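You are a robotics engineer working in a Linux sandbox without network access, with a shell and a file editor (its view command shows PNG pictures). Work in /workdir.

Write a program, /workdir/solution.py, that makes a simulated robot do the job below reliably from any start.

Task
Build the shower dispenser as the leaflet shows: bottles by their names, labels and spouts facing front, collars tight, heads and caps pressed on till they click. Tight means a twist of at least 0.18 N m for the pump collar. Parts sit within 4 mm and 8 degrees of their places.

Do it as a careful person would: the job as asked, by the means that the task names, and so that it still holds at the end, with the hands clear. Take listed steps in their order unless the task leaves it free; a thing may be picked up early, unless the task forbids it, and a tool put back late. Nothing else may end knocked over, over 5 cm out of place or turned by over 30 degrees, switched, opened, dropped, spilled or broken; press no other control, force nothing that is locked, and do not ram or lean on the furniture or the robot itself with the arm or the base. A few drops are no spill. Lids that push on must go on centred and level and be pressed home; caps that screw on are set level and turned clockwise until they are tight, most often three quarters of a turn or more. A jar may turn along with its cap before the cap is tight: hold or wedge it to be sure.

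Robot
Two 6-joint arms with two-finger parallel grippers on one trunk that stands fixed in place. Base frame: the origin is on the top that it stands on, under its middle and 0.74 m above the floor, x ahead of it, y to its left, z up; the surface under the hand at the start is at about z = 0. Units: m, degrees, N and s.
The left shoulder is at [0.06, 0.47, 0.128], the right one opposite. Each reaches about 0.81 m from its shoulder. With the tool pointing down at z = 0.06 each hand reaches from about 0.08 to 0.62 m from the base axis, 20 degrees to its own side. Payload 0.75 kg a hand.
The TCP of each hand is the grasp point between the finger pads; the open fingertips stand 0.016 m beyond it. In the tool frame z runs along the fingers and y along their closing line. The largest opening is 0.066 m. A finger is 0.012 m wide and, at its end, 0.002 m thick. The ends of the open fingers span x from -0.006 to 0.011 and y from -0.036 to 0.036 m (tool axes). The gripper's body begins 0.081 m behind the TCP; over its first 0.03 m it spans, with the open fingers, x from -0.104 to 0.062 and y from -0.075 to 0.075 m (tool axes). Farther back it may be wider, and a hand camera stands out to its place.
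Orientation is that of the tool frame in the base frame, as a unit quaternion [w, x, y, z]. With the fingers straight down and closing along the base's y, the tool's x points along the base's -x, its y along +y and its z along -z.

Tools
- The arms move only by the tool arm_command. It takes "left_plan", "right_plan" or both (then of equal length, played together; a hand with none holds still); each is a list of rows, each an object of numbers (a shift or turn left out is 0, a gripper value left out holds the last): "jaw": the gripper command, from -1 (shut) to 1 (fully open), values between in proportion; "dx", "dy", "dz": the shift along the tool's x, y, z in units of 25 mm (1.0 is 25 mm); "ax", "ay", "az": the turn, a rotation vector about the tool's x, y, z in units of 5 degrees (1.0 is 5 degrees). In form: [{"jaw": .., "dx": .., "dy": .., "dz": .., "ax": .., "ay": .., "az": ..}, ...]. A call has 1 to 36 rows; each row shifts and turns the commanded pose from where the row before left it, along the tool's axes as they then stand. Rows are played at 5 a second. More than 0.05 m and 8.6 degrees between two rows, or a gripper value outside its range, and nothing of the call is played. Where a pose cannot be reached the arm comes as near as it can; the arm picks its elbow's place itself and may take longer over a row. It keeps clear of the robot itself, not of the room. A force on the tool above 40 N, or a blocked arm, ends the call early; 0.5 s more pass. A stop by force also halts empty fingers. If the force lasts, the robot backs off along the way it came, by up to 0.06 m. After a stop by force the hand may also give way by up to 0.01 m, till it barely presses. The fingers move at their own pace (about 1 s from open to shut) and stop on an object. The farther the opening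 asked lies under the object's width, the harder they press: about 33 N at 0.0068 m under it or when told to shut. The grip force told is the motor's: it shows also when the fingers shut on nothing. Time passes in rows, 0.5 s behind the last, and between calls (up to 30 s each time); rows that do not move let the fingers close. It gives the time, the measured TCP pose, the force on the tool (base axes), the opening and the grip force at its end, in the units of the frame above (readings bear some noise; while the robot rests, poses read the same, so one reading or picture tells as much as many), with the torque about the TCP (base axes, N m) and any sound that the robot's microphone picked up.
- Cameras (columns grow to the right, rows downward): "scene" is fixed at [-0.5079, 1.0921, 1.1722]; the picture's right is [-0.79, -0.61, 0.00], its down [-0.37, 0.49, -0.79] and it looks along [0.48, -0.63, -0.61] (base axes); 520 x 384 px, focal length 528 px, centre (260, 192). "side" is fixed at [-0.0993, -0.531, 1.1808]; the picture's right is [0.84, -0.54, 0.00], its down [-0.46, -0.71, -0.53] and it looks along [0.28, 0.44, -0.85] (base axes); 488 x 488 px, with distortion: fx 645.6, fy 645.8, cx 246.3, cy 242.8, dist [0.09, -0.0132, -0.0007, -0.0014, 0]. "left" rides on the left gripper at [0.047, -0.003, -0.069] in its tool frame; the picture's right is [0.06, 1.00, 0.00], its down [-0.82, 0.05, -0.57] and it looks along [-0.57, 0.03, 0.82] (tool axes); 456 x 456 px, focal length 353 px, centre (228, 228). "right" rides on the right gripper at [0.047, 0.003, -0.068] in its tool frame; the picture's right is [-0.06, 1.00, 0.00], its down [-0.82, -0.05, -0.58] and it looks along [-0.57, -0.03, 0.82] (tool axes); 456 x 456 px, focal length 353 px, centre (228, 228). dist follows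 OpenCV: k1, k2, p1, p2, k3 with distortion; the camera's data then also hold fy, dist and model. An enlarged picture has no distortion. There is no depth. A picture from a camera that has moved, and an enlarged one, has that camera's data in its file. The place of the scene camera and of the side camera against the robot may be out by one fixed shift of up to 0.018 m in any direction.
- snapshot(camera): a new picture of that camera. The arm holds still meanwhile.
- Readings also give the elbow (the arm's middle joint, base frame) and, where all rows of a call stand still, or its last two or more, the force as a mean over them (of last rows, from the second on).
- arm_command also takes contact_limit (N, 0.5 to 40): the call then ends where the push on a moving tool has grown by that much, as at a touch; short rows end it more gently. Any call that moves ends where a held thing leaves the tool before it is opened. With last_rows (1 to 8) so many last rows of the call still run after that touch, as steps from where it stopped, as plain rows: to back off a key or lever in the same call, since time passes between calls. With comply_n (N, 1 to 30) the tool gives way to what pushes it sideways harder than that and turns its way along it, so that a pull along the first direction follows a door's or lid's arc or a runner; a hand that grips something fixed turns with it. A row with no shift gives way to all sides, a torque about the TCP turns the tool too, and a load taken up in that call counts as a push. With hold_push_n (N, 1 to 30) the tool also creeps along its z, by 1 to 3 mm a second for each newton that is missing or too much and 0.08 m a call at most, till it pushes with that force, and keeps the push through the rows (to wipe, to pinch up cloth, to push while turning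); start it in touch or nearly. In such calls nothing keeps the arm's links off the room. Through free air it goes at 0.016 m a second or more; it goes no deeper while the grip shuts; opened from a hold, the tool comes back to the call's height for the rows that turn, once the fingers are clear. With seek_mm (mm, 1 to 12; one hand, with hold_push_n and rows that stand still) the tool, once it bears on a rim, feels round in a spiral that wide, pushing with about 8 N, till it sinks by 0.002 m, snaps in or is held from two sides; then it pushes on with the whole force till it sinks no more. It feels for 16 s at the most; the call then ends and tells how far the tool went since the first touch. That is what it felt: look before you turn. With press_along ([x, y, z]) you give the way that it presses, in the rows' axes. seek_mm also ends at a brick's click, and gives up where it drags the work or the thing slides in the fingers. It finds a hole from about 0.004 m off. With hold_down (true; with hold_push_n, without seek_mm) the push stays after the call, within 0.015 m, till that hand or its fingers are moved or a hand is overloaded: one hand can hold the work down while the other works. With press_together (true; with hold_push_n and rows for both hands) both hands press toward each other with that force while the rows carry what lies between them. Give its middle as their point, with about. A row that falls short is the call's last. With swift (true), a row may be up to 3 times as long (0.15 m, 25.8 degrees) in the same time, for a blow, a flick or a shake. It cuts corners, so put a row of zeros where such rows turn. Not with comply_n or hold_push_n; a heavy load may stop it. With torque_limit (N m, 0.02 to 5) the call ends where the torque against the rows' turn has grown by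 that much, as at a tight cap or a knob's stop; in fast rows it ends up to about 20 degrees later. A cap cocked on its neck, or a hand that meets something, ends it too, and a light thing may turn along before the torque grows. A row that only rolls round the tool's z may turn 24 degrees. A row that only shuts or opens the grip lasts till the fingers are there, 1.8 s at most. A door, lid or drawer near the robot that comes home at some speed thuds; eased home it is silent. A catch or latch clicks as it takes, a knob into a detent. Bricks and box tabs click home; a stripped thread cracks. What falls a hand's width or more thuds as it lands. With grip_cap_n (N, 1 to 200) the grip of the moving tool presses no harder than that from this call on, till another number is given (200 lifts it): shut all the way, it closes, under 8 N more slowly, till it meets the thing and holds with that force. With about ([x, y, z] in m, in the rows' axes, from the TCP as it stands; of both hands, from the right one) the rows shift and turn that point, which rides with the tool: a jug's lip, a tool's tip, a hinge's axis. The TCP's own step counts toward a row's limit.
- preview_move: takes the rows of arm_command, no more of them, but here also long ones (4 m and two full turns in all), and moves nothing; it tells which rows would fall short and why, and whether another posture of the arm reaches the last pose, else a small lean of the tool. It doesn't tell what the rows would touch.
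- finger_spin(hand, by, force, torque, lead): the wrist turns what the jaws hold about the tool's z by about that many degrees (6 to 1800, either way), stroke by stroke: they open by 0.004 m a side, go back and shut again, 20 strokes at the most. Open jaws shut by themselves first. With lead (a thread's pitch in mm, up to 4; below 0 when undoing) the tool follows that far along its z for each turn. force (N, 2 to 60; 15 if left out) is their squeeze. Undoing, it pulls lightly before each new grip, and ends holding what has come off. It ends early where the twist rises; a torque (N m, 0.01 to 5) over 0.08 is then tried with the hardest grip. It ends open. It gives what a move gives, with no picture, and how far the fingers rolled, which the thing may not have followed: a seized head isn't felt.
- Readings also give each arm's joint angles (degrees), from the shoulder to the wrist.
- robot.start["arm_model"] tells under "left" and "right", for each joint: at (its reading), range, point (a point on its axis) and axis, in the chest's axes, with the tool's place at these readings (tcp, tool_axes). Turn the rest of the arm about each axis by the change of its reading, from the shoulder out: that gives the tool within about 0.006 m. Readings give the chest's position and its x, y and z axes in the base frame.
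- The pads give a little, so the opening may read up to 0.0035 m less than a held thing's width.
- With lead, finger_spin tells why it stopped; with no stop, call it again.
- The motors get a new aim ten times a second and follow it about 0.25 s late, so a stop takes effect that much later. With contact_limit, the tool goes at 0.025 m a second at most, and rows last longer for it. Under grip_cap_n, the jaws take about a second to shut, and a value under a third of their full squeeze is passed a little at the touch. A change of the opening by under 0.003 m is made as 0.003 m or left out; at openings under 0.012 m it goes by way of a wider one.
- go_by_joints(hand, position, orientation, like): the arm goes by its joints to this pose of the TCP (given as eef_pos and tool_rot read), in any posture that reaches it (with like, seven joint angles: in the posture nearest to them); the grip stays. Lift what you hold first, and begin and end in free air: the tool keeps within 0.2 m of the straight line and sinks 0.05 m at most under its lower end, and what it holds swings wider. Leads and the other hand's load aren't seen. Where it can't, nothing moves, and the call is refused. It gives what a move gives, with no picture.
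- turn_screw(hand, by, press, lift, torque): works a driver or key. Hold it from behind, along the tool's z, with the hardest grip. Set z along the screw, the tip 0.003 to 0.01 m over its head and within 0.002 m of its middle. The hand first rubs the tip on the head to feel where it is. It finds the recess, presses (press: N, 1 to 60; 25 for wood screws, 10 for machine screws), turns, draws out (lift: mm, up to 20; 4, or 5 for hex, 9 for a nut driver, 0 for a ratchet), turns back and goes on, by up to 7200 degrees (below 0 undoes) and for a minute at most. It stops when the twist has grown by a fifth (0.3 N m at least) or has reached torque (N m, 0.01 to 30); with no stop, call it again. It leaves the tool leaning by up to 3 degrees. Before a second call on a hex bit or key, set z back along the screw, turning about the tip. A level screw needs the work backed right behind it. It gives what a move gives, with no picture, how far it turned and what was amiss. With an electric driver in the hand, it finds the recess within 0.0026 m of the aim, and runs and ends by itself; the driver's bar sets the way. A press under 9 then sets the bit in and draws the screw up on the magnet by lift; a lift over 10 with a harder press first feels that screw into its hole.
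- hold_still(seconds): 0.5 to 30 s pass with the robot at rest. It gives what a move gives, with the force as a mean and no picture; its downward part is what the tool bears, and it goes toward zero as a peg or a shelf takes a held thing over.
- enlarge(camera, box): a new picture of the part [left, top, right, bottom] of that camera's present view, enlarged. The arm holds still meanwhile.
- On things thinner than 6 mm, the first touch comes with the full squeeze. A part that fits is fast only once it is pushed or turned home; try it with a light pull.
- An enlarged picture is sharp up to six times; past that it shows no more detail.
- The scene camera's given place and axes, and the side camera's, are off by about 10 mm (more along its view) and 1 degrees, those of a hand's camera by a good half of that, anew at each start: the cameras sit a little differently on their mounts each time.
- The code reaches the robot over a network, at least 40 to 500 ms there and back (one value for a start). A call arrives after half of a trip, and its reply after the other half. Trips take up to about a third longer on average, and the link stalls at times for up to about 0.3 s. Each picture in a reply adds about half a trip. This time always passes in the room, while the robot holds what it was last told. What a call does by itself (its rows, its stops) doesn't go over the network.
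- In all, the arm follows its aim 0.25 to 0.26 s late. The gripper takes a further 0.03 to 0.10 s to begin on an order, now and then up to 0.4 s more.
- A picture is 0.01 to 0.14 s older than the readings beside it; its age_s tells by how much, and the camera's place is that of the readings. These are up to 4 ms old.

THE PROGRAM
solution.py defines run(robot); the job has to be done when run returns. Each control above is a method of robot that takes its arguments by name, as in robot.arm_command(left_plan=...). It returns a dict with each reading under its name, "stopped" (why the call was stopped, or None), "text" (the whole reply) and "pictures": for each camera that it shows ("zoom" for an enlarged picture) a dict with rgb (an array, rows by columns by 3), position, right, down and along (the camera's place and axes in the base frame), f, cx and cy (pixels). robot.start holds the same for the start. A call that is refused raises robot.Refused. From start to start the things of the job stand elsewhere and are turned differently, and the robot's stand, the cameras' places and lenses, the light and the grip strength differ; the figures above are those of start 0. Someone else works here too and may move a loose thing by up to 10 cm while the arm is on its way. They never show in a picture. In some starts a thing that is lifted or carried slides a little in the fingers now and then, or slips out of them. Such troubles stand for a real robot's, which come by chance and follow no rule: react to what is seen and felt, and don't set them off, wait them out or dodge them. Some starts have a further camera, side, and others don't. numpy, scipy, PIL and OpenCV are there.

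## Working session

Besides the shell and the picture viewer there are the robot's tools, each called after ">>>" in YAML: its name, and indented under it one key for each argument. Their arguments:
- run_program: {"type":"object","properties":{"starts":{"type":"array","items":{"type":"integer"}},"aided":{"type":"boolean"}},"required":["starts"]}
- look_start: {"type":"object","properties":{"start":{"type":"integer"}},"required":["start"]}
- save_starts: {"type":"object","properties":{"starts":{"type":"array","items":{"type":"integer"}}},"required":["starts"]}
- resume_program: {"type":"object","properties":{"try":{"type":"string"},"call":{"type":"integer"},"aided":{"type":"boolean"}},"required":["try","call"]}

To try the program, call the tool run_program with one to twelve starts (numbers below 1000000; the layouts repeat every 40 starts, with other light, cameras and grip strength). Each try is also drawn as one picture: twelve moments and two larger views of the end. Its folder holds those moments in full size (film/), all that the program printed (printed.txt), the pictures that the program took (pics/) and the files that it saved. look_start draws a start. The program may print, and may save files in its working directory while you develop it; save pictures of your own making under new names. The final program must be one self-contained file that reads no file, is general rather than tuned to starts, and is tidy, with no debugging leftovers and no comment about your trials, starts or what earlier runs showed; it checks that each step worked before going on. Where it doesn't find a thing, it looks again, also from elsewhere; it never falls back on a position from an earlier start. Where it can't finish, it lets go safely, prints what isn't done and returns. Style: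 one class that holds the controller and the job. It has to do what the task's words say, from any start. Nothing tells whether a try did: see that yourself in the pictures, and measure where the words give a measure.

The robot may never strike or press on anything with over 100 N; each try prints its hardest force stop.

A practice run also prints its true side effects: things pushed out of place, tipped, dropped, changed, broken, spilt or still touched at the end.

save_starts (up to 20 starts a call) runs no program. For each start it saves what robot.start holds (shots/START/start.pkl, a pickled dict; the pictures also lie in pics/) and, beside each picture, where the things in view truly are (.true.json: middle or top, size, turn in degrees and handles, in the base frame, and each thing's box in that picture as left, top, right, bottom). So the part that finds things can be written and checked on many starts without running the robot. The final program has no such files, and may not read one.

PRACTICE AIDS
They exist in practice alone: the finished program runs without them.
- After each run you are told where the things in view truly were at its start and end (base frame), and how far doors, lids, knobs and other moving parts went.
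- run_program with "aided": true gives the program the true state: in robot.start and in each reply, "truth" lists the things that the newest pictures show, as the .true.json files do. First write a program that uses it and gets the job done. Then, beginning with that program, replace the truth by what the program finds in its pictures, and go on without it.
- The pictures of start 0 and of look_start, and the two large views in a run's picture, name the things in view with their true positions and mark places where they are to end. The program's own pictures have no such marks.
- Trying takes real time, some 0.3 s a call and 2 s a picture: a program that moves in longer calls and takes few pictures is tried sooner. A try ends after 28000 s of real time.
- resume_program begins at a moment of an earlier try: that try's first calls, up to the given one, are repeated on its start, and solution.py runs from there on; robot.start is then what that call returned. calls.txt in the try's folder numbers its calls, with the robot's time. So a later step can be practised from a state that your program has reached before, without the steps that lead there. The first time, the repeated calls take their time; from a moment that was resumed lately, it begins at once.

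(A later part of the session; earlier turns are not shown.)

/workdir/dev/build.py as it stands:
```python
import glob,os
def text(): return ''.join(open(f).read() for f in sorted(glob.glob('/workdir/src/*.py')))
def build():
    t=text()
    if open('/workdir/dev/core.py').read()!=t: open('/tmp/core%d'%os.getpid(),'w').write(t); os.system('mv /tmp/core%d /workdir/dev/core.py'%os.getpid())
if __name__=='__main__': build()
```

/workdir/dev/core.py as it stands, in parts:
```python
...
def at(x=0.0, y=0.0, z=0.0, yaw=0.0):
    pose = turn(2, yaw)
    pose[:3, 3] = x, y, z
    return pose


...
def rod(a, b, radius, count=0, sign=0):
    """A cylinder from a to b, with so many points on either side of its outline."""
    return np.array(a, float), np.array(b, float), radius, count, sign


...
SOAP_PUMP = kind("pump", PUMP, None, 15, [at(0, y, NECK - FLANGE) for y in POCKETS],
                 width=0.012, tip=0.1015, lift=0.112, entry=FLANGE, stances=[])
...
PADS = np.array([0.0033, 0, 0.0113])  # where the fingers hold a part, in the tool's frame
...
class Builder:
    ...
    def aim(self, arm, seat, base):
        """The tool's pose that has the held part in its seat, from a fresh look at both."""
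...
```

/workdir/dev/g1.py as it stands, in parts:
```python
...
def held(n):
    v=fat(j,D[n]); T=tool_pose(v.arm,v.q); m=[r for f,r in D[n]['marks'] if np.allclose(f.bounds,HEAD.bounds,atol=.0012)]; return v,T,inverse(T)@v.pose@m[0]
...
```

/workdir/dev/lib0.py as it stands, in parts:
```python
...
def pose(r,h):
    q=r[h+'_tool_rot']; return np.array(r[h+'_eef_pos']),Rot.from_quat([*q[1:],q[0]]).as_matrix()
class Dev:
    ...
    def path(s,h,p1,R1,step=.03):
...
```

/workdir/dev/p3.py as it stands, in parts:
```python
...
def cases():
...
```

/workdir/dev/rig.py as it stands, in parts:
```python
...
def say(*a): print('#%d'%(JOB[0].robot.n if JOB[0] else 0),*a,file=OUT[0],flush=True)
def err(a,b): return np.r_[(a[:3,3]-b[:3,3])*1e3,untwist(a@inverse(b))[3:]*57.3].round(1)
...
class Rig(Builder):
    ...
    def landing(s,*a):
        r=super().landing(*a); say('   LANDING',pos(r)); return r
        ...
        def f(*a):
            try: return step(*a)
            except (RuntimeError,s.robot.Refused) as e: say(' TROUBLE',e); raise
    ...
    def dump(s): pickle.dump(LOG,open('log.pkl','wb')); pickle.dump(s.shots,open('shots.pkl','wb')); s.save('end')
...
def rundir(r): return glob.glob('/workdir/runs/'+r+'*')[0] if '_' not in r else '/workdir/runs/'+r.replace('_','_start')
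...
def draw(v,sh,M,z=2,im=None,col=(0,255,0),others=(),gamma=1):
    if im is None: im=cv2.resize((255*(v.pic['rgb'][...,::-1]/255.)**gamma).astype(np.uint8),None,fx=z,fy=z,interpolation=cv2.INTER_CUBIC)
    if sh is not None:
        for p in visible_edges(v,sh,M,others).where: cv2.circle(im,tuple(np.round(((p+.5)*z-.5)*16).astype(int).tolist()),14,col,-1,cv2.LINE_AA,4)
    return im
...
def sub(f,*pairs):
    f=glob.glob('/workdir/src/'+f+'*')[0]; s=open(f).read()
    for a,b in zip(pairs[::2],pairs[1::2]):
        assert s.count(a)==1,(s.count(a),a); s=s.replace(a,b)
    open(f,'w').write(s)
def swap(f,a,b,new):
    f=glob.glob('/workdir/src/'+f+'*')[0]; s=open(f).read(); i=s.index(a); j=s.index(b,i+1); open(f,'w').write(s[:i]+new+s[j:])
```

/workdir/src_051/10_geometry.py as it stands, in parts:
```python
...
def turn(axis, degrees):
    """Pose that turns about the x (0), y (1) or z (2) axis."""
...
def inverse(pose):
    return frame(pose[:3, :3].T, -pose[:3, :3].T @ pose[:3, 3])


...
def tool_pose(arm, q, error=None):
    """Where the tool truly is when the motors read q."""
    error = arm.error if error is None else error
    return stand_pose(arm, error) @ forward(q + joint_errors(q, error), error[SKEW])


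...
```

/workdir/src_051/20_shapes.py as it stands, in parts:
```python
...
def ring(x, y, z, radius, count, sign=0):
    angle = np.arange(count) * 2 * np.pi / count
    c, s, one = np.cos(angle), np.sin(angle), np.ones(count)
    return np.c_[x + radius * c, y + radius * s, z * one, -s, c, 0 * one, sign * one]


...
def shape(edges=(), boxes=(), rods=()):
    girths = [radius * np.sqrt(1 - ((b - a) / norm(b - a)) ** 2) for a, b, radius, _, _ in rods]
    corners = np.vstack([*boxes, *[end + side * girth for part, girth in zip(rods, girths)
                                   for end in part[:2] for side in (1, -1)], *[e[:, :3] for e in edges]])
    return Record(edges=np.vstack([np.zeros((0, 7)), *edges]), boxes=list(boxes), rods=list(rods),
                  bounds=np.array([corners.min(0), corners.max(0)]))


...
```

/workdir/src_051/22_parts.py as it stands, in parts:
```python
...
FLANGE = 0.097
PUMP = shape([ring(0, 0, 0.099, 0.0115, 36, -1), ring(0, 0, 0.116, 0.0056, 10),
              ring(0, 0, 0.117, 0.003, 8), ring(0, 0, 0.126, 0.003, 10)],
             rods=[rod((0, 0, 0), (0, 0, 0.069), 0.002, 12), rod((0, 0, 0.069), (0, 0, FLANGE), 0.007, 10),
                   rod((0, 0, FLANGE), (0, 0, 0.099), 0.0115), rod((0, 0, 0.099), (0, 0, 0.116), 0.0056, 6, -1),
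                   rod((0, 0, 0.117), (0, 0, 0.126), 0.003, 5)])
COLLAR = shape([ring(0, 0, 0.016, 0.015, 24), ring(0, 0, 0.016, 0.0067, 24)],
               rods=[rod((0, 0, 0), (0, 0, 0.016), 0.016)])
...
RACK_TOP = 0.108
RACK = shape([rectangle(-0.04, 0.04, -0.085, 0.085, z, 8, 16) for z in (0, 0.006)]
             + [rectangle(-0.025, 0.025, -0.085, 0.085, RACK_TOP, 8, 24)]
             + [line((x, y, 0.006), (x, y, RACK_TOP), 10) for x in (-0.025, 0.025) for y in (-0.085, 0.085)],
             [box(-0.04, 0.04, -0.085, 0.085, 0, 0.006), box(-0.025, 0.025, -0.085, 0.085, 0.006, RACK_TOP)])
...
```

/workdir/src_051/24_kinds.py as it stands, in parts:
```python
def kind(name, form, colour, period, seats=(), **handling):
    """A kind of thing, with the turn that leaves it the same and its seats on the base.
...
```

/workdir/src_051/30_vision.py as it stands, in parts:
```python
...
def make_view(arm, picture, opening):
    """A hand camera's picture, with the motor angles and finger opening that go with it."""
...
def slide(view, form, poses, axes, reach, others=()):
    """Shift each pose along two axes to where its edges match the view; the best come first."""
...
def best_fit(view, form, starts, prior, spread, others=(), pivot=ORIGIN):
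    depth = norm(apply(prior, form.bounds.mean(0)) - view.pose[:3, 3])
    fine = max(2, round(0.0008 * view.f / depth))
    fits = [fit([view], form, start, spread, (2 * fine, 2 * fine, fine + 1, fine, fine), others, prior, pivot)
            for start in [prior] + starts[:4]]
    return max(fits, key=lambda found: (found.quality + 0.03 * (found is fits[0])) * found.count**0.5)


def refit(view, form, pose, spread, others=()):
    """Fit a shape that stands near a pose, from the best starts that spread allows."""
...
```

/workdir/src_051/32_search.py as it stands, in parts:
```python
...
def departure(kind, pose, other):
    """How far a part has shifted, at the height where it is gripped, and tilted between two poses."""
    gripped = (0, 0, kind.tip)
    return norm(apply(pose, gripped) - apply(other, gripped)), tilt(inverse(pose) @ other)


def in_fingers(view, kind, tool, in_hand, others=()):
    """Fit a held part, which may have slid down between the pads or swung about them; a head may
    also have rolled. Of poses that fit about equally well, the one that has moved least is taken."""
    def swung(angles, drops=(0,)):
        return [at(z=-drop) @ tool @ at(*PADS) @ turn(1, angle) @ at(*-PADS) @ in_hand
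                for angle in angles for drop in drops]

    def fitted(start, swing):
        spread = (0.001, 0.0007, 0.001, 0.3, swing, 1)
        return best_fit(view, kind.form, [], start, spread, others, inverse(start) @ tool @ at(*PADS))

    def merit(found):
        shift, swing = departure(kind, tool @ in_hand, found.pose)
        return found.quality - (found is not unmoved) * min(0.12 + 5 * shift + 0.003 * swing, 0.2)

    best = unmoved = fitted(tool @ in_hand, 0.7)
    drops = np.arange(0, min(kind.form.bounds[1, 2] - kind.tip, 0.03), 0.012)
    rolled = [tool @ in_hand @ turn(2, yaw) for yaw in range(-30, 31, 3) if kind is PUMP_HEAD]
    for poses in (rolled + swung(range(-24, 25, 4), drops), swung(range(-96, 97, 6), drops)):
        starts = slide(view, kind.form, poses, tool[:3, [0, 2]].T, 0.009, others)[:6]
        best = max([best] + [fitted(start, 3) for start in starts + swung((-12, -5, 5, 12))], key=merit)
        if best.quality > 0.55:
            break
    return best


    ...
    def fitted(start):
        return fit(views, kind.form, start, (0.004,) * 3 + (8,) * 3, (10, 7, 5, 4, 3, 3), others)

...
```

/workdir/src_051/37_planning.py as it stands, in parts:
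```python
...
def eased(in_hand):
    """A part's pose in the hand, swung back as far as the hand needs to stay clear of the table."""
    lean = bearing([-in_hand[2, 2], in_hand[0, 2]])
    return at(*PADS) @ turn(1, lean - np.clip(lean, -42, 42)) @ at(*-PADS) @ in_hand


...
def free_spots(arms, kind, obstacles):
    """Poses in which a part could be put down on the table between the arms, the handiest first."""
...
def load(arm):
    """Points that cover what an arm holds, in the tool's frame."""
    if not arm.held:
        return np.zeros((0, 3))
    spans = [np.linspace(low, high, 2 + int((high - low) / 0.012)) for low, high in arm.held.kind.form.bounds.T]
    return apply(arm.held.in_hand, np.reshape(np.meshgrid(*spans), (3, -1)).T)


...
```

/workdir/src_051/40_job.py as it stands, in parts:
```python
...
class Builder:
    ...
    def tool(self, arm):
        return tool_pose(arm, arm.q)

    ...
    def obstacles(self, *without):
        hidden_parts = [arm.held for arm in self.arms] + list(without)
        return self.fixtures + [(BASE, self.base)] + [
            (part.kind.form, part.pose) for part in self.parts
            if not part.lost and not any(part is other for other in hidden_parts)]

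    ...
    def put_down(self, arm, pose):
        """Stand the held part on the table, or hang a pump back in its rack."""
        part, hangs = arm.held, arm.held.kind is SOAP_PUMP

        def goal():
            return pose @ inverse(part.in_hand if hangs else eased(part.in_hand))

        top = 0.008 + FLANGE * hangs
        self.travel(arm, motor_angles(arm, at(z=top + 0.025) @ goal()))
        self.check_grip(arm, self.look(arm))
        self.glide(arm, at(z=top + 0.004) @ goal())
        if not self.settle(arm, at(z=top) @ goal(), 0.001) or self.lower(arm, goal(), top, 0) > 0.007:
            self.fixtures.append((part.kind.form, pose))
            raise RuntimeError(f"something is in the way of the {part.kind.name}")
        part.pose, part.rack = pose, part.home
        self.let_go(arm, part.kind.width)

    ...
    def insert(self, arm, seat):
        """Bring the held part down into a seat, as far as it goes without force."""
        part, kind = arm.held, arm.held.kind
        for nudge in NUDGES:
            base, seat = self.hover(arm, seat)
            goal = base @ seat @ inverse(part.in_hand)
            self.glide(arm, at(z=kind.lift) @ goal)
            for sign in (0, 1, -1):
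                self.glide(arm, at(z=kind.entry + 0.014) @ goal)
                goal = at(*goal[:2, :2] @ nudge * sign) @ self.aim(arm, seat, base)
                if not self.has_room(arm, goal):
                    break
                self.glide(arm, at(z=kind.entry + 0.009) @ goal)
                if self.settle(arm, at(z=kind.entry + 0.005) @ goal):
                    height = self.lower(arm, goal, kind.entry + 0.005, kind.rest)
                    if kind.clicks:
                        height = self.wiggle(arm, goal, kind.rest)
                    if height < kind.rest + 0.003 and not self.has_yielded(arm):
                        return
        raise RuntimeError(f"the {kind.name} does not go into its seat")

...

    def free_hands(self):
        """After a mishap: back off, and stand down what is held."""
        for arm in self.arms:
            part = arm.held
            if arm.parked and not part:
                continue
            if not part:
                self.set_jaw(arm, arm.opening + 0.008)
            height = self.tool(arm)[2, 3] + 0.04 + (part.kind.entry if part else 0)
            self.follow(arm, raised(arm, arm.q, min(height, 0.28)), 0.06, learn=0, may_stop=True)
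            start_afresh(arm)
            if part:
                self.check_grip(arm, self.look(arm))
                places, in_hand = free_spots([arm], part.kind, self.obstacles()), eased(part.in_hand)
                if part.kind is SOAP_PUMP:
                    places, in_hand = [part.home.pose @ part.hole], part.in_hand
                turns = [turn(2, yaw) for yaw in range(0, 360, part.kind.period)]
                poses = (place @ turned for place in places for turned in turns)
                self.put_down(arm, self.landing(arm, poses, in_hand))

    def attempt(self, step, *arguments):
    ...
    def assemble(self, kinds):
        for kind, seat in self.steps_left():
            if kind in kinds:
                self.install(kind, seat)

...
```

```bash
cd /workdir/dev && python3 - <<'E'
from rig import *
swap('22','PUMP = shape([ring(0, 0, 0.099','COLLAR = shape','''PUMP = shape([ring(0, 0, FLANGE, 0.0111, 28, -1), ring(0, 0, 0.0985, 0.0111, 28, -1), ring(0, 0, 0.116, 0.0056, 12),
              ring(0, 0, 0.117, 0.0029, 8), ring(0, 0, 0.126, 0.0029, 12)],
             rods=[rod((0, 0, 0), (0, 0, 0.069), 0.0025, 12), rod((0, 0, 0.069), (0, 0, FLANGE), 0.0069, 10),
                   rod((0, 0, FLANGE), (0, 0, 0.0985), 0.0111), rod((0, 0, 0.0985), (0, 0, 0.116), 0.0056, 6, -1),
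                   rod((0, 0, 0.117), (0, 0, 0.126), 0.0029, 5)])
''')
E
sed -n 29,39p ../src/22_parts.py
cat > p4.py <<'E'
"""chain of fits on the held pump, old and new model"""
from p3 import *
import multiprocessing as mp, copy
OLD=shape([ring(0,0,.099,.0115,36,-1),ring(0,0,.116,.0056,10),ring(0,0,.117,.003,8),ring(0,0,.126,.003,10)],rods=[rod((0,0,0),(0,0,.069),.002,12),rod((0,0,.069),(0,0,FLANGE),.007,10),rod((0,0,FLANGE),(0,0,.099),.0115),rod((0,0,.099),(0,0,.116),.0056,6,-1),rod((0,0,.117),(0,0,.126),.003,5)])
C=[c for c in cases() if c['held']]
def one(i):
    c=C[i]; out=[]
    for form in (OLD,PUMP):
        k=copy.copy(SOAP_PUMP); k.form=form; v=c['take']; T=tool_pose(v.arm,v.q)
        g=refit(v,form,v.pose@c['rel'],(.001,.001,.0005,.3,.3,0),[(RACK,v.pose@c['rel']@at(z=FLANGE-RACK_TOP))][:0]); H=H0=inverse(T)@g.pose; sw=[]
        for v in c['held']*2:
            T=tool_pose(v.arm,v.q); f=in_fingers(v,k,T,H); H=inverse(T)@f.pose; sw.append(err(H,H0)[4])
        wrong=at(z=.004)@T@at(*PADS)@turn(1,[10,-10][i%2])@at(*-PADS)@H; r=in_fingers(v,k,T,inverse(T)@wrong)
        out.append([g.quality,f.quality,max(sw,key=abs),err(inverse(T)@r.pose,H0)[4]])
    return out
with mp.Pool(8) as P: R=np.array(P.map(one,range(len(C))))
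for m,name in enumerate(('old','new')):
    a=R[:,m]; print(name,'q take %.2f min %.2f held %.2f min %.2f'%(a[:,0].mean(),a[:,0].min(),a[:,1].mean(),a[:,1].min()),'swing mean %.2f sd %.2f >2: %d max %.1f'%(a[:,2].mean(),a[:,2].std(),(abs(a[:,2])>2).sum(),abs(a[:,2]).max()),'| after a slide: mean %.1f sd %.1f >3: %d of %d'%(a[:,3].mean(),a[:,3].std(),(abs(a[:,3])>3).sum(),len(a)))
for c,r in zip(C,R):
    if abs(r[1,2])>2: print(c['run'],c['take'].n,c['lean'],r[1].round(2))
E
time python3 p4.py
```

```text
CAP = shape([ring(0, 0, 0, 0.00886, 20), ring(0, 0, 0.014, 0.00886, 20), ring(0, 0, 0.016, 0.0069, 16)],
            rods=[rod((0, 0, 0), (0, 0, 0.014), 0.00886, 4), rod((0, 0, 0.014), (0, 0, 0.016), 0.0069)])
FLANGE = 0.097
PUMP = shape([ring(0, 0, FLANGE, 0.0111, 28, -1), ring(0, 0, 0.0985, 0.0111, 28, -1), ring(0, 0, 0.116, 0.0056, 12),
              ring(0, 0, 0.117, 0.0029, 8), ring(0, 0, 0.126, 0.0029, 12)],
             rods=[rod((0, 0, 0), (0, 0, 0.069), 0.0025, 12), rod((0, 0, 0.069), (0, 0, FLANGE), 0.0069, 10),
                   rod((0, 0, FLANGE), (0, 0, 0.0985), 0.0111), rod((0, 0, 0.0985), (0, 0, 0.116), 0.0056, 6, -1),
                   rod((0, 0, 0.117), (0, 0, 0.126), 0.0029, 5)])
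COLLAR = shape([ring(0, 0, 0.016, 0.015, 24), ring(0, 0, 0.016, 0.0067, 24)],
               rods=[rod((0, 0, 0), (0, 0, 0.016), 0.016)])
COLLAR_TOP = shape(rods=[rod((0, 0, 0.013), (0, 0, 0.016), 0.016)])
old q take 0.52 min 0.33 held 0.71 min 0.52 swing mean 0.20 sd 1.20 >2: 9 max 6.8 | after a slide: mean -0.1 sd 2.7 >3: 29 of 133
new q take 0.52 min 0.34 held 0.74 min 0.56 swing mean 0.29 sd 1.04 >2: 8 max 5.8 | after a slide: mean 0.4 sd 2.8 >3: 22 of 133
042_start69 418 30 [0.46 0.68 5.6  4.8 ]
043_start49 499 -10 [ 0.61  0.89 -2.6  -3.1 ]
048_start63 439 -40 [0.55 0.85 2.7  2.9 ]
048_start84 530 30 [0.34 0.69 5.1  5.2 ]
050_start120 433 40 [0.5  0.78 3.   6.  ]
050_start73 468 -40 [0.56 0.82 2.9  1.1 ]
051_start128 439 40 [0.38 0.77 3.6  3.7 ]
051_start73 501 40 [0.4 0.7 5.8 3.3]
real	7m21.787s
user	13m44.914s
sys	0m13.181s
```

```bash
cd /workdir/dev && cat > p5.py <<'E'
"""quality of the held pump against an assumed swing"""
from p3 import *
import json
from PIL import Image
want={('042_start69',418),('043_start49',499),('048_start63',439),('048_start84',530),('050_start120',433),('051_start128',439),('051_start73',501),('055_start148',494),('055_start148',549),('048_start61',475),('050_start119',491),('050_start121',488)}
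C=[c for c in cases() if c['held'] and ((c['run'],c['take'].n) in want)]
def raw(j,n,opening):
    d=json.load(open(f'/workdir/runs/054_start148/pics/{n}_right.json')); d['rgb']=np.array(Image.open(f'/workdir/runs/054_start148/pics/{n}_right.png').convert('RGB'))
    return make_view(j.arms[1],d,opening)
j=load(rundir('055_148')+'/end.ck'); ref=[c for c in C if c['run']=='055_start148'][0]
C.append(dict(run='054_148',lean=30,take=raw(j,545,.0105),rel=ref['rel'],held=[raw(j,n,.0105) for n in (550,554,566,575,586,590,604,680)]))
pickle.dump([{**c,'take':0,'held':0} for c in C],open('/dev/null','wb'))
TOP=shape(boxes=[box(-.02,.02,-.02,.02,.08,FLANGE-.0002)])
def gripped(c):
    v=c['take']; T=tool_pose(v.arm,v.q); P=v.pose@c['rel']; g=refit(v,PUMP,P,(.001,.001,.0005,.3,.3,0),[(TOP,P)]); return inverse(T)@g.pose,g
if __name__=='__main__':
  for c in C:
    H,g=gripped(c); v=c['held'][0]; T=tool_pose(v.arm,v.q); row=[]
    for a in range(-12,13,3):
        P=T@at(*PADS)@turn(1,a)@at(*-PADS)@H
        f=max((best_fit(v,PUMP,[],s,(.001,.0007,.001,.3,.3,1),(),inverse(s)@T@at(*PADS)) for s in [P]+slide(v,PUMP,[P],T[:3,[0,2]].T,.006)[:3]),key=lambda f:f.quality); row.append(f.quality)
        if a==0: e=err(inverse(T)@f.pose@at(z=.107),H@at(z=.107))
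    print(c['run'],c['lean'],'take q%.2f'%g.quality,np.round(row,2),e[:3])
E
time python3 p5.py; sed -n '/^def free_spots/,/^def [a-z_]*(.*/p' ../src/37_planning.py | head -40; grep -n "^def eased" -A8 ../src/*.py | cut -d- -f3-
```

```text
042_start69 30 take q0.59 [0.43 0.49 0.48 0.53 0.63 0.67 0.67 0.6  0.61] [-0.9  0.2 -1.5]
043_start49 -10 take q0.82 [0.53 0.59 0.55 0.75 0.74 0.51 0.41 0.37 0.36] [ 0.3 -0.1 -0.9]
048_start61 20 take q0.77 [0.41 0.44 0.51 0.66 0.76 0.72 0.59 0.72 0.61] [-0.5  0.   0.9]
048_start63 -40 take q0.52 [0.49 0.46 0.51 0.68 0.58 0.79 0.48 0.49 0.53] [ 0.6 -0.1 -1. ]
048_start84 30 take q0.65 [0.47 0.5  0.52 0.57 0.64 0.63 0.77 0.69 0.58] [-1.   0.  -0.9]
050_start119 20 take q0.78 [0.51 0.49 0.57 0.59 0.7  0.71 0.65 0.51 0.52] [-0.2  0.   0.3]
050_start120 40 take q0.70 [0.51 0.51 0.65 0.69 0.69 0.8  0.8  0.75 0.66] [-1.5 -0.  -0.2]
050_start121 10 take q0.86 [0.44 0.5  0.59 0.66 0.8  0.65 0.55 0.47 0.5 ] [-0.2 -0.   0.2]
051_start128 40 take q0.54 [0.42 0.43 0.47 0.64 0.6  0.77 0.72 0.76 0.63] [-1.5 -0.2 -0.2]
051_start73 40 take q0.68 [0.49 0.41 0.46 0.49 0.56 0.69 0.71 0.69 0.7 ] [-0.1  0.1  1.9]
055_start148 30 take q0.78 [0.48 0.54 0.63 0.69 0.71 0.63 0.74 0.77 0.59] [-0.3  0.   0.7]
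055_start148 10 take q0.87 [0.44 0.44 0.62 0.71 0.79 0.64 0.47 0.43 0.49] [-0.3 -0.1  0.6]
054_148 30 take q0.75 [0.48 0.56 0.66 0.73 0.68 0.7  0.73 0.59 0.62] [-0.1  0.  -0.3]
def free_spots(arms, kind, obstacles):
    """Poses in which a part could be put down on the table between the arms, the handiest first."""
    yaws = range(0, min(kind.period, 360), 45)
    spots = [at(x, y, 0, yaw) for x in np.arange(0.1, 0.45, 0.04) for y in np.arange(-0.32, 0.33, 0.04)
             for yaw in yaws]
    body = filling(kind.form, 0.008)
    gaps = clearances(obstacles, [np.c_[apply(spot, body), np.zeros(len(body))] for spot in spots])
    ranks = [max(norm(spot[:2, 3] - arm.shoulder[:2]) for arm in arms) - 2 * min(gap, 0.06)
             for spot, gap in zip(spots, gaps)]
    return [spots[i] for i in np.argsort(ranks) if gaps[i] > 0.025]


def gaps_along(arm, postures, obstacles):
../src/37_planning.py:21:def eased(in_hand):
    """A part's pose in the hand, swung back as far as the hand needs to stay clear of the table."""
    lean = bearing([-in_hand[2, 2], in_hand[0, 2]])
    return at(*PADS) @ turn(1, lean - np.clip(lean, -42, 42)) @ at(*-PADS) @ in_hand


def poke(arm, point):
    """The most upright pose of the tool that has the tips of the shut fingers on a point."""
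    toward = bearing(point - arm.shoulder)
real	0m33.910s
user	0m30.440s
sys	0m3.084s
```

```bash
cd /workdir/dev && python3 - <<'E'
from rig import *
sub('32','''    best = unmoved = fitted(tool @ in_hand, 0.7)
    drops = np.arange(0, min(kind.form.bounds[1, 2] - kind.tip, 0.03), 0.012)
''','''    def slid(poses):
        return slide(view, kind.form, poses, tool[:3, [0, 2]].T, 0.009, others)[:6]

    drops = np.arange(0, min(kind.form.bounds[1, 2] - kind.tip, 0.03), 0.012)
    if kind is SOAP_PUMP:  # it hangs plumb from the pads, and a small swing of it would hardly show
        plumb = max((fitted(start, 0.1) for start in [tool @ in_hand] + slid(swung([0], drops))),
                    key=lambda found: found.quality - min(20 * departure(kind, tool @ in_hand, found.pose)[0], 0.1))
        if plumb.quality > 0.5:
            return plumb
    best = unmoved = fitted(tool @ in_hand, 0.7)
''','''        starts = slide(view, kind.form, poses, tool[:3, [0, 2]].T, 0.009, others)[:6]
        best = max([best] + [fitted(start, 3) for start in starts + swung((-12, -5, 5, 12))], key=merit)
''','''        best = max([best] + [fitted(start, 3) for start in slid(poses) + swung((-12, -5, 5, 12))], key=merit)
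''')
sub('37','''def poke(arm, point):''','''def nudged(tool, kind, nudge):
    """A pose of the tool a little to one side; a pump is swung, which moves the far end of its tube."""
    if kind is SOAP_PUMP and nudge[0]:
        return tool @ at(*PADS) @ turn(1, 3000 * nudge[0]) @ at(*-PADS)
    return at(*tool[:2, :2] @ nudge) @ tool


def poke(arm, point):''')
sub('40','''                goal = at(*goal[:2, :2] @ nudge * sign) @ self.aim(arm, seat, base)
''','''                goal = nudged(self.aim(arm, seat, base), kind, sign * nudge)
''','''        part, hangs = arm.held, arm.held.kind is SOAP_PUMP
''','''        part, hangs = arm.held, pose[2, 3] > 0.005
''','''        part.pose, part.rack = pose, part.home
''','''        part.pose, part.rack = pose, part.home if hangs else None
''','''    def free_hands(self):
''','''    def resting_place(self, arm):
        """Where an arm can leave what it holds: in its rack if it has one, or else on the table."""
        part = arm.held
        turns = [turn(2, yaw) for yaw in range(0, 360, part.kind.period)]
        if part.home:
            with contextlib.suppress(RuntimeError):
                return self.landing(arm, part.home.pose @ part.hole @ turns, part.in_hand)
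        spots = free_spots([arm], part.kind, self.obstacles())
        return self.landing(arm, (spot @ turned for spot in spots for turned in turns), eased(part.in_hand))

    def free_hands(self):
''','''                places, in_hand = free_spots([arm], part.kind, self.obstacles()), eased(part.in_hand)
                if part.kind is SOAP_PUMP:
                    places, in_hand = [part.home.pose @ part.hole], part.in_hand
                turns = [turn(2, yaw) for yaw in range(0, 360, part.kind.period)]
                poses = (place @ turned for place in places for turned in turns)
                self.put_down(arm, self.landing(arm, poses, in_hand))
''','''                self.put_down(arm, self.resting_place(arm))
''')
E
python3 lint.py
cat > p6.py <<'E'
from p5 import *
R=[]
for c in C:
    H0,g=gripped(c); H=H0; sw=[]; q=[]
    for v in c['held']*2:
        T=tool_pose(v.arm,v.q); f=in_fingers(v,SOAP_PUMP,T,H); H=inverse(T)@f.pose; q.append(f.quality)
    m=at(z=.107); out=[]
    for dz,a in ((.006,0),(.015,0),(0,20),(0,-20)):
        wrong=at(z=dz)@T@at(*PADS)@turn(1,a)@at(*-PADS)@H; r=in_fingers(v,SOAP_PUMP,T,inverse(T)@wrong); e=err(inverse(T)@r.pose@m,H@m); out.append('%.1fmm %.0f°'%(norm(e[:3]),e[4]))
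    print(c['run'],c['lean'],err(H@m,H0@m)[[0,1,2,4]],'q%.2f'%min(q),'| left after slides:',out)
E
time python3 p6.py; sed -n '/^def find(/,/^def [a-z]/p' ../src/32_search.py | head -30;  sed -n '/^def spot(/,/^def [a-z]/p' ../src/32_search.py | head -40
```

```text
unused globals []
unknown attrs [] unused methods []
unused locals spot {'score'}
unused locals tool {'self'}
lines 2046 long [(347, 116), (832, 116)]
042_start69 30 [-1.1  0.1 -0.7  0. ] q0.60 | left after slides: ['0.1mm 0°', '0.0mm 0°', '6.6mm 20°', '0.3mm 2°']
043_start49 -10 [ 0.3 -0.1 -0.7  0. ] q0.75 | left after slides: ['0.5mm -0°', '0.4mm -0°', '5.2mm -3°', '5.2mm -3°']
048_start61 20 [-0.5  0.   1.   0. ] q0.73 | left after slides: ['0.4mm 0°', '0.5mm 0°', '5.7mm 20°', '4.5mm -2°']
048_start63 -40 [-0.4 -0.1  0.5  0. ] q0.57 | left after slides: ['1.8mm 0°', '14.7mm 0°', '3.5mm 1°', '3.5mm 1°']
048_start84 30 [-1.  -0.  -0.8  0.1] q0.62 | left after slides: ['0.2mm 0°', '0.0mm 0°', '7.2mm 20°', '1.5mm -0°']
050_start119 20 [-0.3  0.   0.5  0. ] q0.71 | left after slides: ['0.8mm 0°', '0.4mm 0°', '0.1mm -0°', '0.1mm -0°']
050_start120 40 [-1.7 -0.1  0.3  0. ] q0.66 | left after slides: ['0.0mm 0°', '0.0mm 0°', '1.4mm 20°', '3.0mm 6°']
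050_start121 10 [-0.  -0.  -0.1 -0. ] q0.80 | left after slides: ['0.3mm 0°', '0.4mm 0°', '6.7mm 20°', '1.4mm -2°']
051_start128 40 [-1.6 -0.2  0.   0. ] q0.59 | left after slides: ['4.8mm 0°', '1.8mm 0°', '3.8mm 9°', '0.2mm 2°']
051_start73 40 [ 0.8  0.1 -1.1  0.1] q0.50 | left after slides: ['0.4mm 0°', '2.8mm 0°', '5.1mm 20°', '0.3mm 3°']
055_start148 30 [-0.4 -0.   1.   0. ] q0.70 | left after slides: ['1.7mm 0°', '1.8mm 0°', '1.0mm 3°', '2.3mm -1°']
055_start148 10 [-0.3 -0.   0.5  0. ] q0.79 | left after slides: ['0.0mm 0°', '0.1mm 0°', '11.4mm 20°', '0.2mm 0°']
054_148 30 [-0.6  0.  -0.1  0.1] q0.67 | left after slides: ['3.6mm 0°', '3.1mm -0°', '0.6mm 20°', '3.1mm -1°']
def find(views, kind, others, count=1, region=TABLE, least=0.55):
    """The poses of up to so many things of a kind, where no other known thing stands."""
    found = []
    for stance in kind.stances:
        places = (pose for pose in spot(views, kind, stance, region)
                  if room_around(kind.form, pose, others) > -0.002)
        for pose in itertools.islice(places, count + 11):
            if sum(match.sure > CERTAIN for match in found) < count:
                found.append(surest(views, kind, pose, others))
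    poses = []
    for match in sorted(found, key=lambda match: -match.sure):
        if match.sure > least and room_around(kind.form, match.pose, [(kind.form, p) for p in poses]) > 0:
            poses.append(match.pose)
    return poses[:count]


def lettering(view, pose, others):
def spot(views, kind, stance, region):
    """Poses in a region at which a thing would match the colours seen, the likeliest first."""
    xs, ys = (np.arange(low, high, CELL) for low, high in region.T)
    corners = apply(stance, list(itertools.product(*kind.form.bounds.T)))
    top, radius = corners[:, 2].max(), norm(corners[:, :2], axis=1).max() + 0.012
    span = CELL * np.arange(-int(radius / CELL), int(radius / CELL) + 1)
    turns = [turn(2, yaw) @ stance for yaw in np.arange(*kind.yaws, math.degrees(0.008 / radius))]
    levels = [0.8 * top] if top < 0.03 else [0.005, 0.7 * top] if top < 0.2 else [0.002]
    scores = np.zeros((len(turns), len(xs), len(ys)), np.float32)
    for z in levels:
        above = evidence(views, kind.colour, plane(xs, ys, z))
        for score, pose in zip(scores, turns):
            points = apply(inverse(pose), plane(span, span, z)).reshape(-1, 3)
            pattern = (stencil(kind.form, points) + stencil(kind.coloured, points)) / 2
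            score += cv2.filter2D(above, -1, pattern.reshape(len(span), -1) / len(levels),
                                  borderType=cv2.BORDER_CONSTANT)
    best = scores.max(0)
    return [at(xs[i], ys[j]) @ turns[scores[:, i, j].argmax()]
            for i, j in peaks(best, 11)[:40] if best[i, j] > 0.15]


def filling(form, step=0.004):
real	0m48.994s
user	0m45.986s
sys	0m2.923s
```

```bash
cd /workdir/dev && python3 - <<'E'
from rig import *
swap('32','    def merit(found):\n        shift, swing = departure(kind, tool @ in_hand','    rolled = [tool','''    def slid(poses):
        return slide(view, kind.form, poses, tool[:3, [0, 2]].T, 0.009, others)[:6]

    def merit(found):
        shift, swing = departure(kind, tool @ in_hand, found.pose)
        if kind is SOAP_PUMP and swing < 13:  # it hangs plumb, and so small a swing hardly shows
            return found.quality - min(20 * shift, 0.1) - (swing > 0.5)
        return found.quality - (found is not unmoved) * min(0.12 + 5 * shift + 0.003 * swing, 0.2)

    best = unmoved = fitted(tool @ in_hand, 0.7)
    drops = np.arange(0, min(kind.form.bounds[1, 2] - kind.tip, 0.03), 0.012)
    if kind is SOAP_PUMP:
        best = max((fitted(start, 0.1) for start in [tool @ in_hand] + slid(swung([0], drops))), key=merit)
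''')
sub('22','''PUMP = shape([ring(0, 0, FLANGE, 0.0111, 28, -1), ring(0, 0, 0.0985, 0.0111, 28, -1), ring(0, 0, 0.116, 0.0056, 12),
              ring(0, 0, 0.117,''','''PUMP = shape([ring(0, 0, FLANGE, 0.0111, 28, -1), ring(0, 0, 0.0985, 0.0111, 28, -1),
              ring(0, 0, 0.116, 0.0056, 12), ring(0, 0, 0.117,''')
E
python3 lint.py; sed -n '/^def in_fingers/,/^def plainly/p' ../src/32_search.py; time python3 p6.py
```

```text
unused globals []
unknown attrs [] unused methods []
unused locals spot {'score'}
unused locals tool {'self'}
lines 2045 long []
def in_fingers(view, kind, tool, in_hand, others=()):
    """Fit a held part, which may have slid down between the pads or swung about them; a head may
    also have rolled. Of poses that fit about equally well, the one that has moved least is taken."""
    def swung(angles, drops=(0,)):
        return [at(z=-drop) @ tool @ at(*PADS) @ turn(1, angle) @ at(*-PADS) @ in_hand
                for angle in angles for drop in drops]

    def fitted(start, swing):
        spread = (0.001, 0.0007, 0.001, 0.3, swing, 1)
        return best_fit(view, kind.form, [], start, spread, others, inverse(start) @ tool @ at(*PADS))

    def slid(poses):
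        return slide(view, kind.form, poses, tool[:3, [0, 2]].T, 0.009, others)[:6]

    def merit(found):
        shift, swing = departure(kind, tool @ in_hand, found.pose)
        if kind is SOAP_PUMP and swing < 13:  # it hangs plumb, and so small a swing hardly shows
            return found.quality - min(20 * shift, 0.1) - (swing > 0.5)
        return found.quality - (found is not unmoved) * min(0.12 + 5 * shift + 0.003 * swing, 0.2)

    best = unmoved = fitted(tool @ in_hand, 0.7)
    drops = np.arange(0, min(kind.form.bounds[1, 2] - kind.tip, 0.03), 0.012)
    if kind is SOAP_PUMP:
        best = max((fitted(start, 0.1) for start in [tool @ in_hand] + slid(swung([0], drops))), key=merit)
    rolled = [tool @ in_hand @ turn(2, yaw) for yaw in range(-30, 31, 3) if kind is PUMP_HEAD]
    for poses in (rolled + swung(range(-24, 25, 4), drops), swung(range(-96, 97, 6), drops)):
        best = max([best] + [fitted(start, 3) for start in slid(poses) + swung((-12, -5, 5, 12))], key=merit)
        if best.quality > 0.55:
            break
    return best


def plainly_at(found, pose):
042_start69 30 [-1.1  0.1 -0.8  0.2] q0.60 | left after slides: ['0.2mm 0°', '2.6mm -0°', '1.9mm 5°', '1.9mm 5°']
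043_start49 -10 [ 0.3 -0.1 -0.8 -0.3] q0.75 | left after slides: ['0.1mm -0°', '0.2mm 0°', '5.2mm -3°', '5.2mm -3°']
048_start61 20 [-0.5 -0.   1.1  0.4] q0.73 | left after slides: ['0.2mm 0°', '0.1mm 0°', '4.6mm -2°', '4.6mm -2°']
048_start63 -40 [ 1.  -0.1 -1.6  0.9] q0.60 | left after slides: ['1.6mm 0°', '1.7mm 0°', '1.9mm 0°', '1.9mm 0°']
048_start84 30 [-1.  -0.  -0.9  0. ] q0.62 | left after slides: ['0.1mm 0°', '0.0mm 0°', '2.1mm 5°', '1.7mm 0°']
050_start119 20 [-0.2  0.   0.3 -0.4] q0.71 | left after slides: ['0.1mm -0°', '0.0mm -0°', '0.3mm 0°', '0.3mm 0°']
050_start120 40 [-1.6 -0.1  0.1  0.2] q0.68 | left after slides: ['0.2mm 0°', '0.2mm 0°', '2.9mm 6°', '2.9mm 6°']
050_start121 10 [-0.1 -0.  -0.1 -0.3] q0.80 | left after slides: ['0.0mm 0°', '0.0mm 0°', '1.9mm -2°', '1.9mm -2°']
051_start128 40 [-1.6 -0.2  0.   0. ] q0.59 | left after slides: ['4.8mm 0°', '1.8mm 0°', '0.2mm 2°', '0.2mm 2°']
051_start73 40 [ 0.8  0.  -1.   0.5] q0.53 | left after slides: ['0.0mm 0°', '2.8mm 0°', '0.7mm 5°', '0.1mm 2°']
055_start148 30 [-0.4 -0.   1.   0. ] q0.70 | left after slides: ['1.7mm 0°', '1.8mm 0°', '1.0mm 3°', '2.3mm -1°']
055_start148 10 [-0.2 -0.   0.2 -0.4] q0.79 | left after slides: ['0.1mm 0°', '0.0mm 0°', '0.3mm 1°', '0.3mm 1°']
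054_148 30 [-0.4  0.1 -0.6 -1.2] q0.59 | left after slides: ['3.3mm -0°', '3.5mm 0°', '0.9mm 2°', '0.9mm 2°']
real	1m53.838s
user	1m50.973s
sys	0m2.662s
```

```bash
cd /workdir/dev && python3 - <<'E'
from rig import *
sub('32','- min(20 * shift, 0.1) - (swing > 0.5)','- min(20 * shift, 0.1) - 0.1 * max(swing - 0.5, 0)')
E
python3 lint.py | tail -1; python3 p6.py | cut -c1-140
cat > ../solution.py <<'E'
import sys; sys.path.insert(0,'/workdir/dev')
import rig
from rig import *
def run(robot):
    def then(j):
        take=j.take; errors=[8,-5]
        def bad_take(part,hold,lift=True):
            r=take(part,hold,lift)
            if r and errors:
                part.in_hand=at(*PADS)@turn(1,errors.pop(0))@at(*-PADS)@part.in_hand; say('INJECTED swing')
            return r
        j.take=bad_take
        j.assemble([SOAP_PUMP])
    rig.run(robot, ck=('055_148',479), then=then)
E
```

```text
lines 2045 long []
042_start69 30 [-1.2  0.1 -0.5  1. ] q0.60 | left after slides: ['0.1mm 0°', '0.1mm 0°', '1.6mm 5°', '2.4mm 3°']
043_start49 -10 [ 0.3 -0.1 -0.8 -0.3] q0.75 | left after slides: ['0.1mm -0°', '0.2mm 0°', '5.2mm -3°', '5.2mm -3°']
048_start61 20 [-0.2  0.   0.4  0.1] q0.70 | left after slides: ['0.4mm 0°', '0.6mm 0°', '0.0mm 0°', '0.0mm 0°']
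048_start63 -40 [ 2.4 -0.1 -3.6  1.4] q0.60 | left after slides: ['0.2mm 0°', '0.0mm -0°', '0.1mm 0°', '0.1mm 0°']
048_start84 30 [-1.  -0.  -0.9  0. ] q0.62 | left after slides: ['0.1mm 0°', '0.0mm 0°', '2.1mm 5°', '1.7mm 0°']
050_start119 20 [-0.2  0.   0.3 -0.4] q0.71 | left after slides: ['0.1mm -0°', '0.0mm -0°', '0.3mm 0°', '0.3mm 0°']
050_start120 40 [-1.6 -0.1  0.1  0.2] q0.68 | left after slides: ['0.2mm 0°', '0.2mm 0°', '2.9mm 6°', '2.9mm 6°']
050_start121 10 [-0.1 -0.  -0.1 -0.3] q0.80 | left after slides: ['0.0mm 0°', '0.0mm 0°', '1.9mm -2°', '1.9mm -2°']
051_start128 40 [-1.6 -0.2  0.   0. ] q0.59 | left after slides: ['4.8mm 0°', '1.8mm 0°', '0.2mm 2°', '0.2mm 2°']
051_start73 40 [ 0.8  0.  -1.   0.5] q0.53 | left after slides: ['0.0mm 0°', '2.8mm 0°', '0.7mm 5°', '0.1mm 2°']
055_start148 30 [-0.4 -0.   1.   0. ] q0.70 | left after slides: ['1.7mm 0°', '1.8mm 0°', '1.0mm 3°', '2.3mm -1°']
055_start148 10 [-0.3 -0.1  0.5 -0.1] q0.79 | left after slides: ['0.0mm 0°', '0.0mm 0°', '0.2mm 0°', '0.2mm 0°']
054_148 30 [-0.6  0.   0.   0.5] q0.64 | left after slides: ['0.5mm 1°', '0.4mm 0°', '0.6mm 20°', '2.3mm -3°']
```

>>> resume_program:
  try: "055_start148"
  call: 479
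  aided: true

```text
start 148: the program crashed; ended at 852 s after 1 calls; force stops 0; side effects: none; picture: runs/056_start148/film.png
truly, at the start (base frame, m): lock bar middle [0.079, 0.216, 0.004], turned 74.0 degrees; drip grid middle [0.357, 0.242, 0.007], turned 163.0 degrees; shampoo dispenser bottle middle [0.331, 0.349, 0.056], turned -90.0 degrees; soap pump middle [0.442, -0.063, 0.074], turned -85.0 degrees; conditioner dispenser bottle middle [0.509, 0.339, 0.056], turned -65.0 degrees; soap pump middle [0.446, -0.113, 0.074], turned -85.0 degrees; shower gel dispenser bottle middle [0.478, 0.085, 0.056], turned -93.0 degrees; soap pump middle [0.45, -0.163, 0.074], turned -85.0 degrees; pump collar middle [0.328, -0.144, 0.008], turned -85.0 degrees; pump head middle [0.161, -0.042, 0.009], turned -103.0 degrees; pump collar middle [0.363, -0.245, 0.008], turned -98.0 degrees; pump head middle [0.143, -0.174, 0.009], turned -66.0 degrees; pump collar middle [0.28, -0.293, 0.008], turned -83.0 degrees; pump head middle [0.279, -0.191, 0.009], turned -95.0 degrees; lock cap middle [0.195, 0.158, 0.008], turned -101.0 degrees; lock cap middle [0.173, 0.033, 0.008], turned -122.0 degrees
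truly, at the end (base frame, m): lock bar middle [0.3, 0.049, 0.115], turned 90.0 degrees; drip grid middle [0.244, 0.05, 0.029], turned 90.0 degrees; shampoo dispenser bottle middle [0.3, 0.122, 0.078], turned -90.0 degrees; soap pump middle [0.301, 0.123, 0.1], turned -89.0 degrees; conditioner dispenser bottle middle [0.3, 0.049, 0.078], turned -91.0 degrees; soap pump middle [0.446, -0.113, 0.074], turned -85.0 degrees; shower gel dispenser bottle middle [0.299, -0.023, 0.078], turned -90.0 degrees; soap pump middle [0.45, -0.163, 0.074], turned -85.0 degrees; pump collar middle [0.328, -0.144, 0.008], turned -85.0 degrees; pump head middle [0.161, -0.042, 0.009], turned -103.0 degrees; pump collar middle [0.363, -0.245, 0.008], turned -98.0 degrees; pump head middle [0.143, -0.174, 0.009], turned -66.0 degrees; pump collar middle [0.28, -0.293, 0.008], turned -83.0 degrees; pump head middle [0.279, -0.191, 0.009], turned -95.0 degrees; lock cap middle [0.3, 0.163, 0.127], turned 7.0 degrees; lock cap middle [0.3, -0.063, 0.127], turned 89.0 degrees
CRASH
16 seen, worst 297.4 mm 24 deg; BAD(8) pump 173mm 0deg, pump 207mm 0deg, pump collar 175mm 0deg
Traceback (most recent call last):
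  File "solution.py", line 14, in run
    rig.run(robot, ck=('055_148',479), then=then)
    ~~~~~~~^^^^^^^^^^^^^^^^^^^^^^^^^^^^^^^^^^^^^^
  File "/workdir/dev/rig.py", line 153, in run
    finally: j.robot.snapshot(camera='scene'); say('VERDICT',verdict(j.robot.truth)); print(verdict(j.robot.truth)); j.dump(); say('real %.0f cpu %.0f'%(time.time()-t0,time.process_time()))
                                                                                                                     ~~~~~~^^
  File "/workdir/dev/rig.py", line 124, in dump
    def dump(s): pickle.dump(LOG,open('log.pkl','wb')); pickle.dump(s.shots,open('shots.pkl','wb')); s.save('end')
                                                                                                     ~~~~~~^^^^^^^
  File "/workdir/dev/rig.py", line 123, in save
    d['reading']={k:v for k,v in s.reading.items() if k!='pictures'}; pickle.dump(d,open(name+'.ck','wb'))
                                                                      ~~~~~~~~~~~^^^^^^^^^^^^^^^^^^^^^^^^^
AttributeError: Can't get local object 'run.<locals>.then.<locals>.bad_take'
```

```bash
cd /workdir && cut -c1-130 runs/056_start148/log.txt | grep -v "sight_disp\|still_there"
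```

```text
#479 INSTALL pump 0.00 t851
#479 CRASH Traceback (most recent call last):
  File "/workdir/dev/rig.py", line 150, in run
    try: (then or Rig.build)(j); j.withdraw(); say('DONE'); print('DONE')
         ~~~~~~~~~~~~~~~~~~~^^^
  File "solution.py", line 13, in then
    j.assemble([SOAP_PUMP])
    ~~~~~~~~~~^^^^^^^^^^^^^
  File "/workdir/dev/core.py", line 2018, in assemble
    self.install(kind, seat)
    ~~~~~~~~~~~~^^^^^^^^^^^^
  File "/workdir/dev/rig.py", line 82, in install
    say('INSTALL',kind.name,'%.2f'%seat[1,3],'t%.0f'%s.reading['time']); s.save('%d'%s.robot.n); super().install(kind,seat)
                                                                         ~~~~~~^^^^^^^^^^^^^^^^
  File "/workdir/dev/rig.py", line 123, in save
    d['reading']={k:v for k,v in s.reading.items() if k!='pictures'}; pickle.dump(d,open(name+'.ck','wb'))
                                                                      ~~~~~~~~~~~^^^^^^^^^^^^^^^^^^^^^^^^^
AttributeError: Can't get local object 'run.<locals>.then.<locals>.bad_take'

#480 VERDICT 16 seen, worst 297.4 mm 24 deg; BAD(8) pump 173mm 0deg, pump 207mm 0deg, pump collar 175mm 0deg
```

```bash
cd /workdir/dev && cat > p7.py <<'E'
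from p5 import *
c=[c for c in C if c['run']=='048_start63'][0]; H0,g=gripped(c); v=c['take']
ims=[draw(v,PUMP,v.pose@c['rel'],z=3,gamma=.5),draw(v,PUMP,g.pose,z=3,gamma=.5)]; H=H0
for v in c['held']*2:
    T=tool_pose(v.arm,v.q); f=in_fingers(v,SOAP_PUMP,T,H); H=inverse(T)@f.pose; print(f.quality,f.count,err(H@at(z=.107),H0@at(z=.107))); last=draw(v,PUMP,f.pose,z=3,gamma=.5)
ims+=[draw(v,PUMP,T@H0,z=3,gamma=.5),last]
cv2.imwrite('/workdir/view/a.png',np.hstack([im[250:800,490:870] for im in ims]))
E
python3 p7.py
```

```text
0.5969221154848735 45 [ 0.  -0.  -0.1 -0.   0.5 -0. ]
0.8109978451285251 43 [ 1.5 -0.1 -2.3 -0.   1.1 -0. ]
0.9047619047619048 42 [ 2.6 -0.1 -4.  -0.   1.6 -0.1]
0.9254111874671209 42 [ 2.4 -0.1 -3.6 -0.   1.4 -0. ]
```

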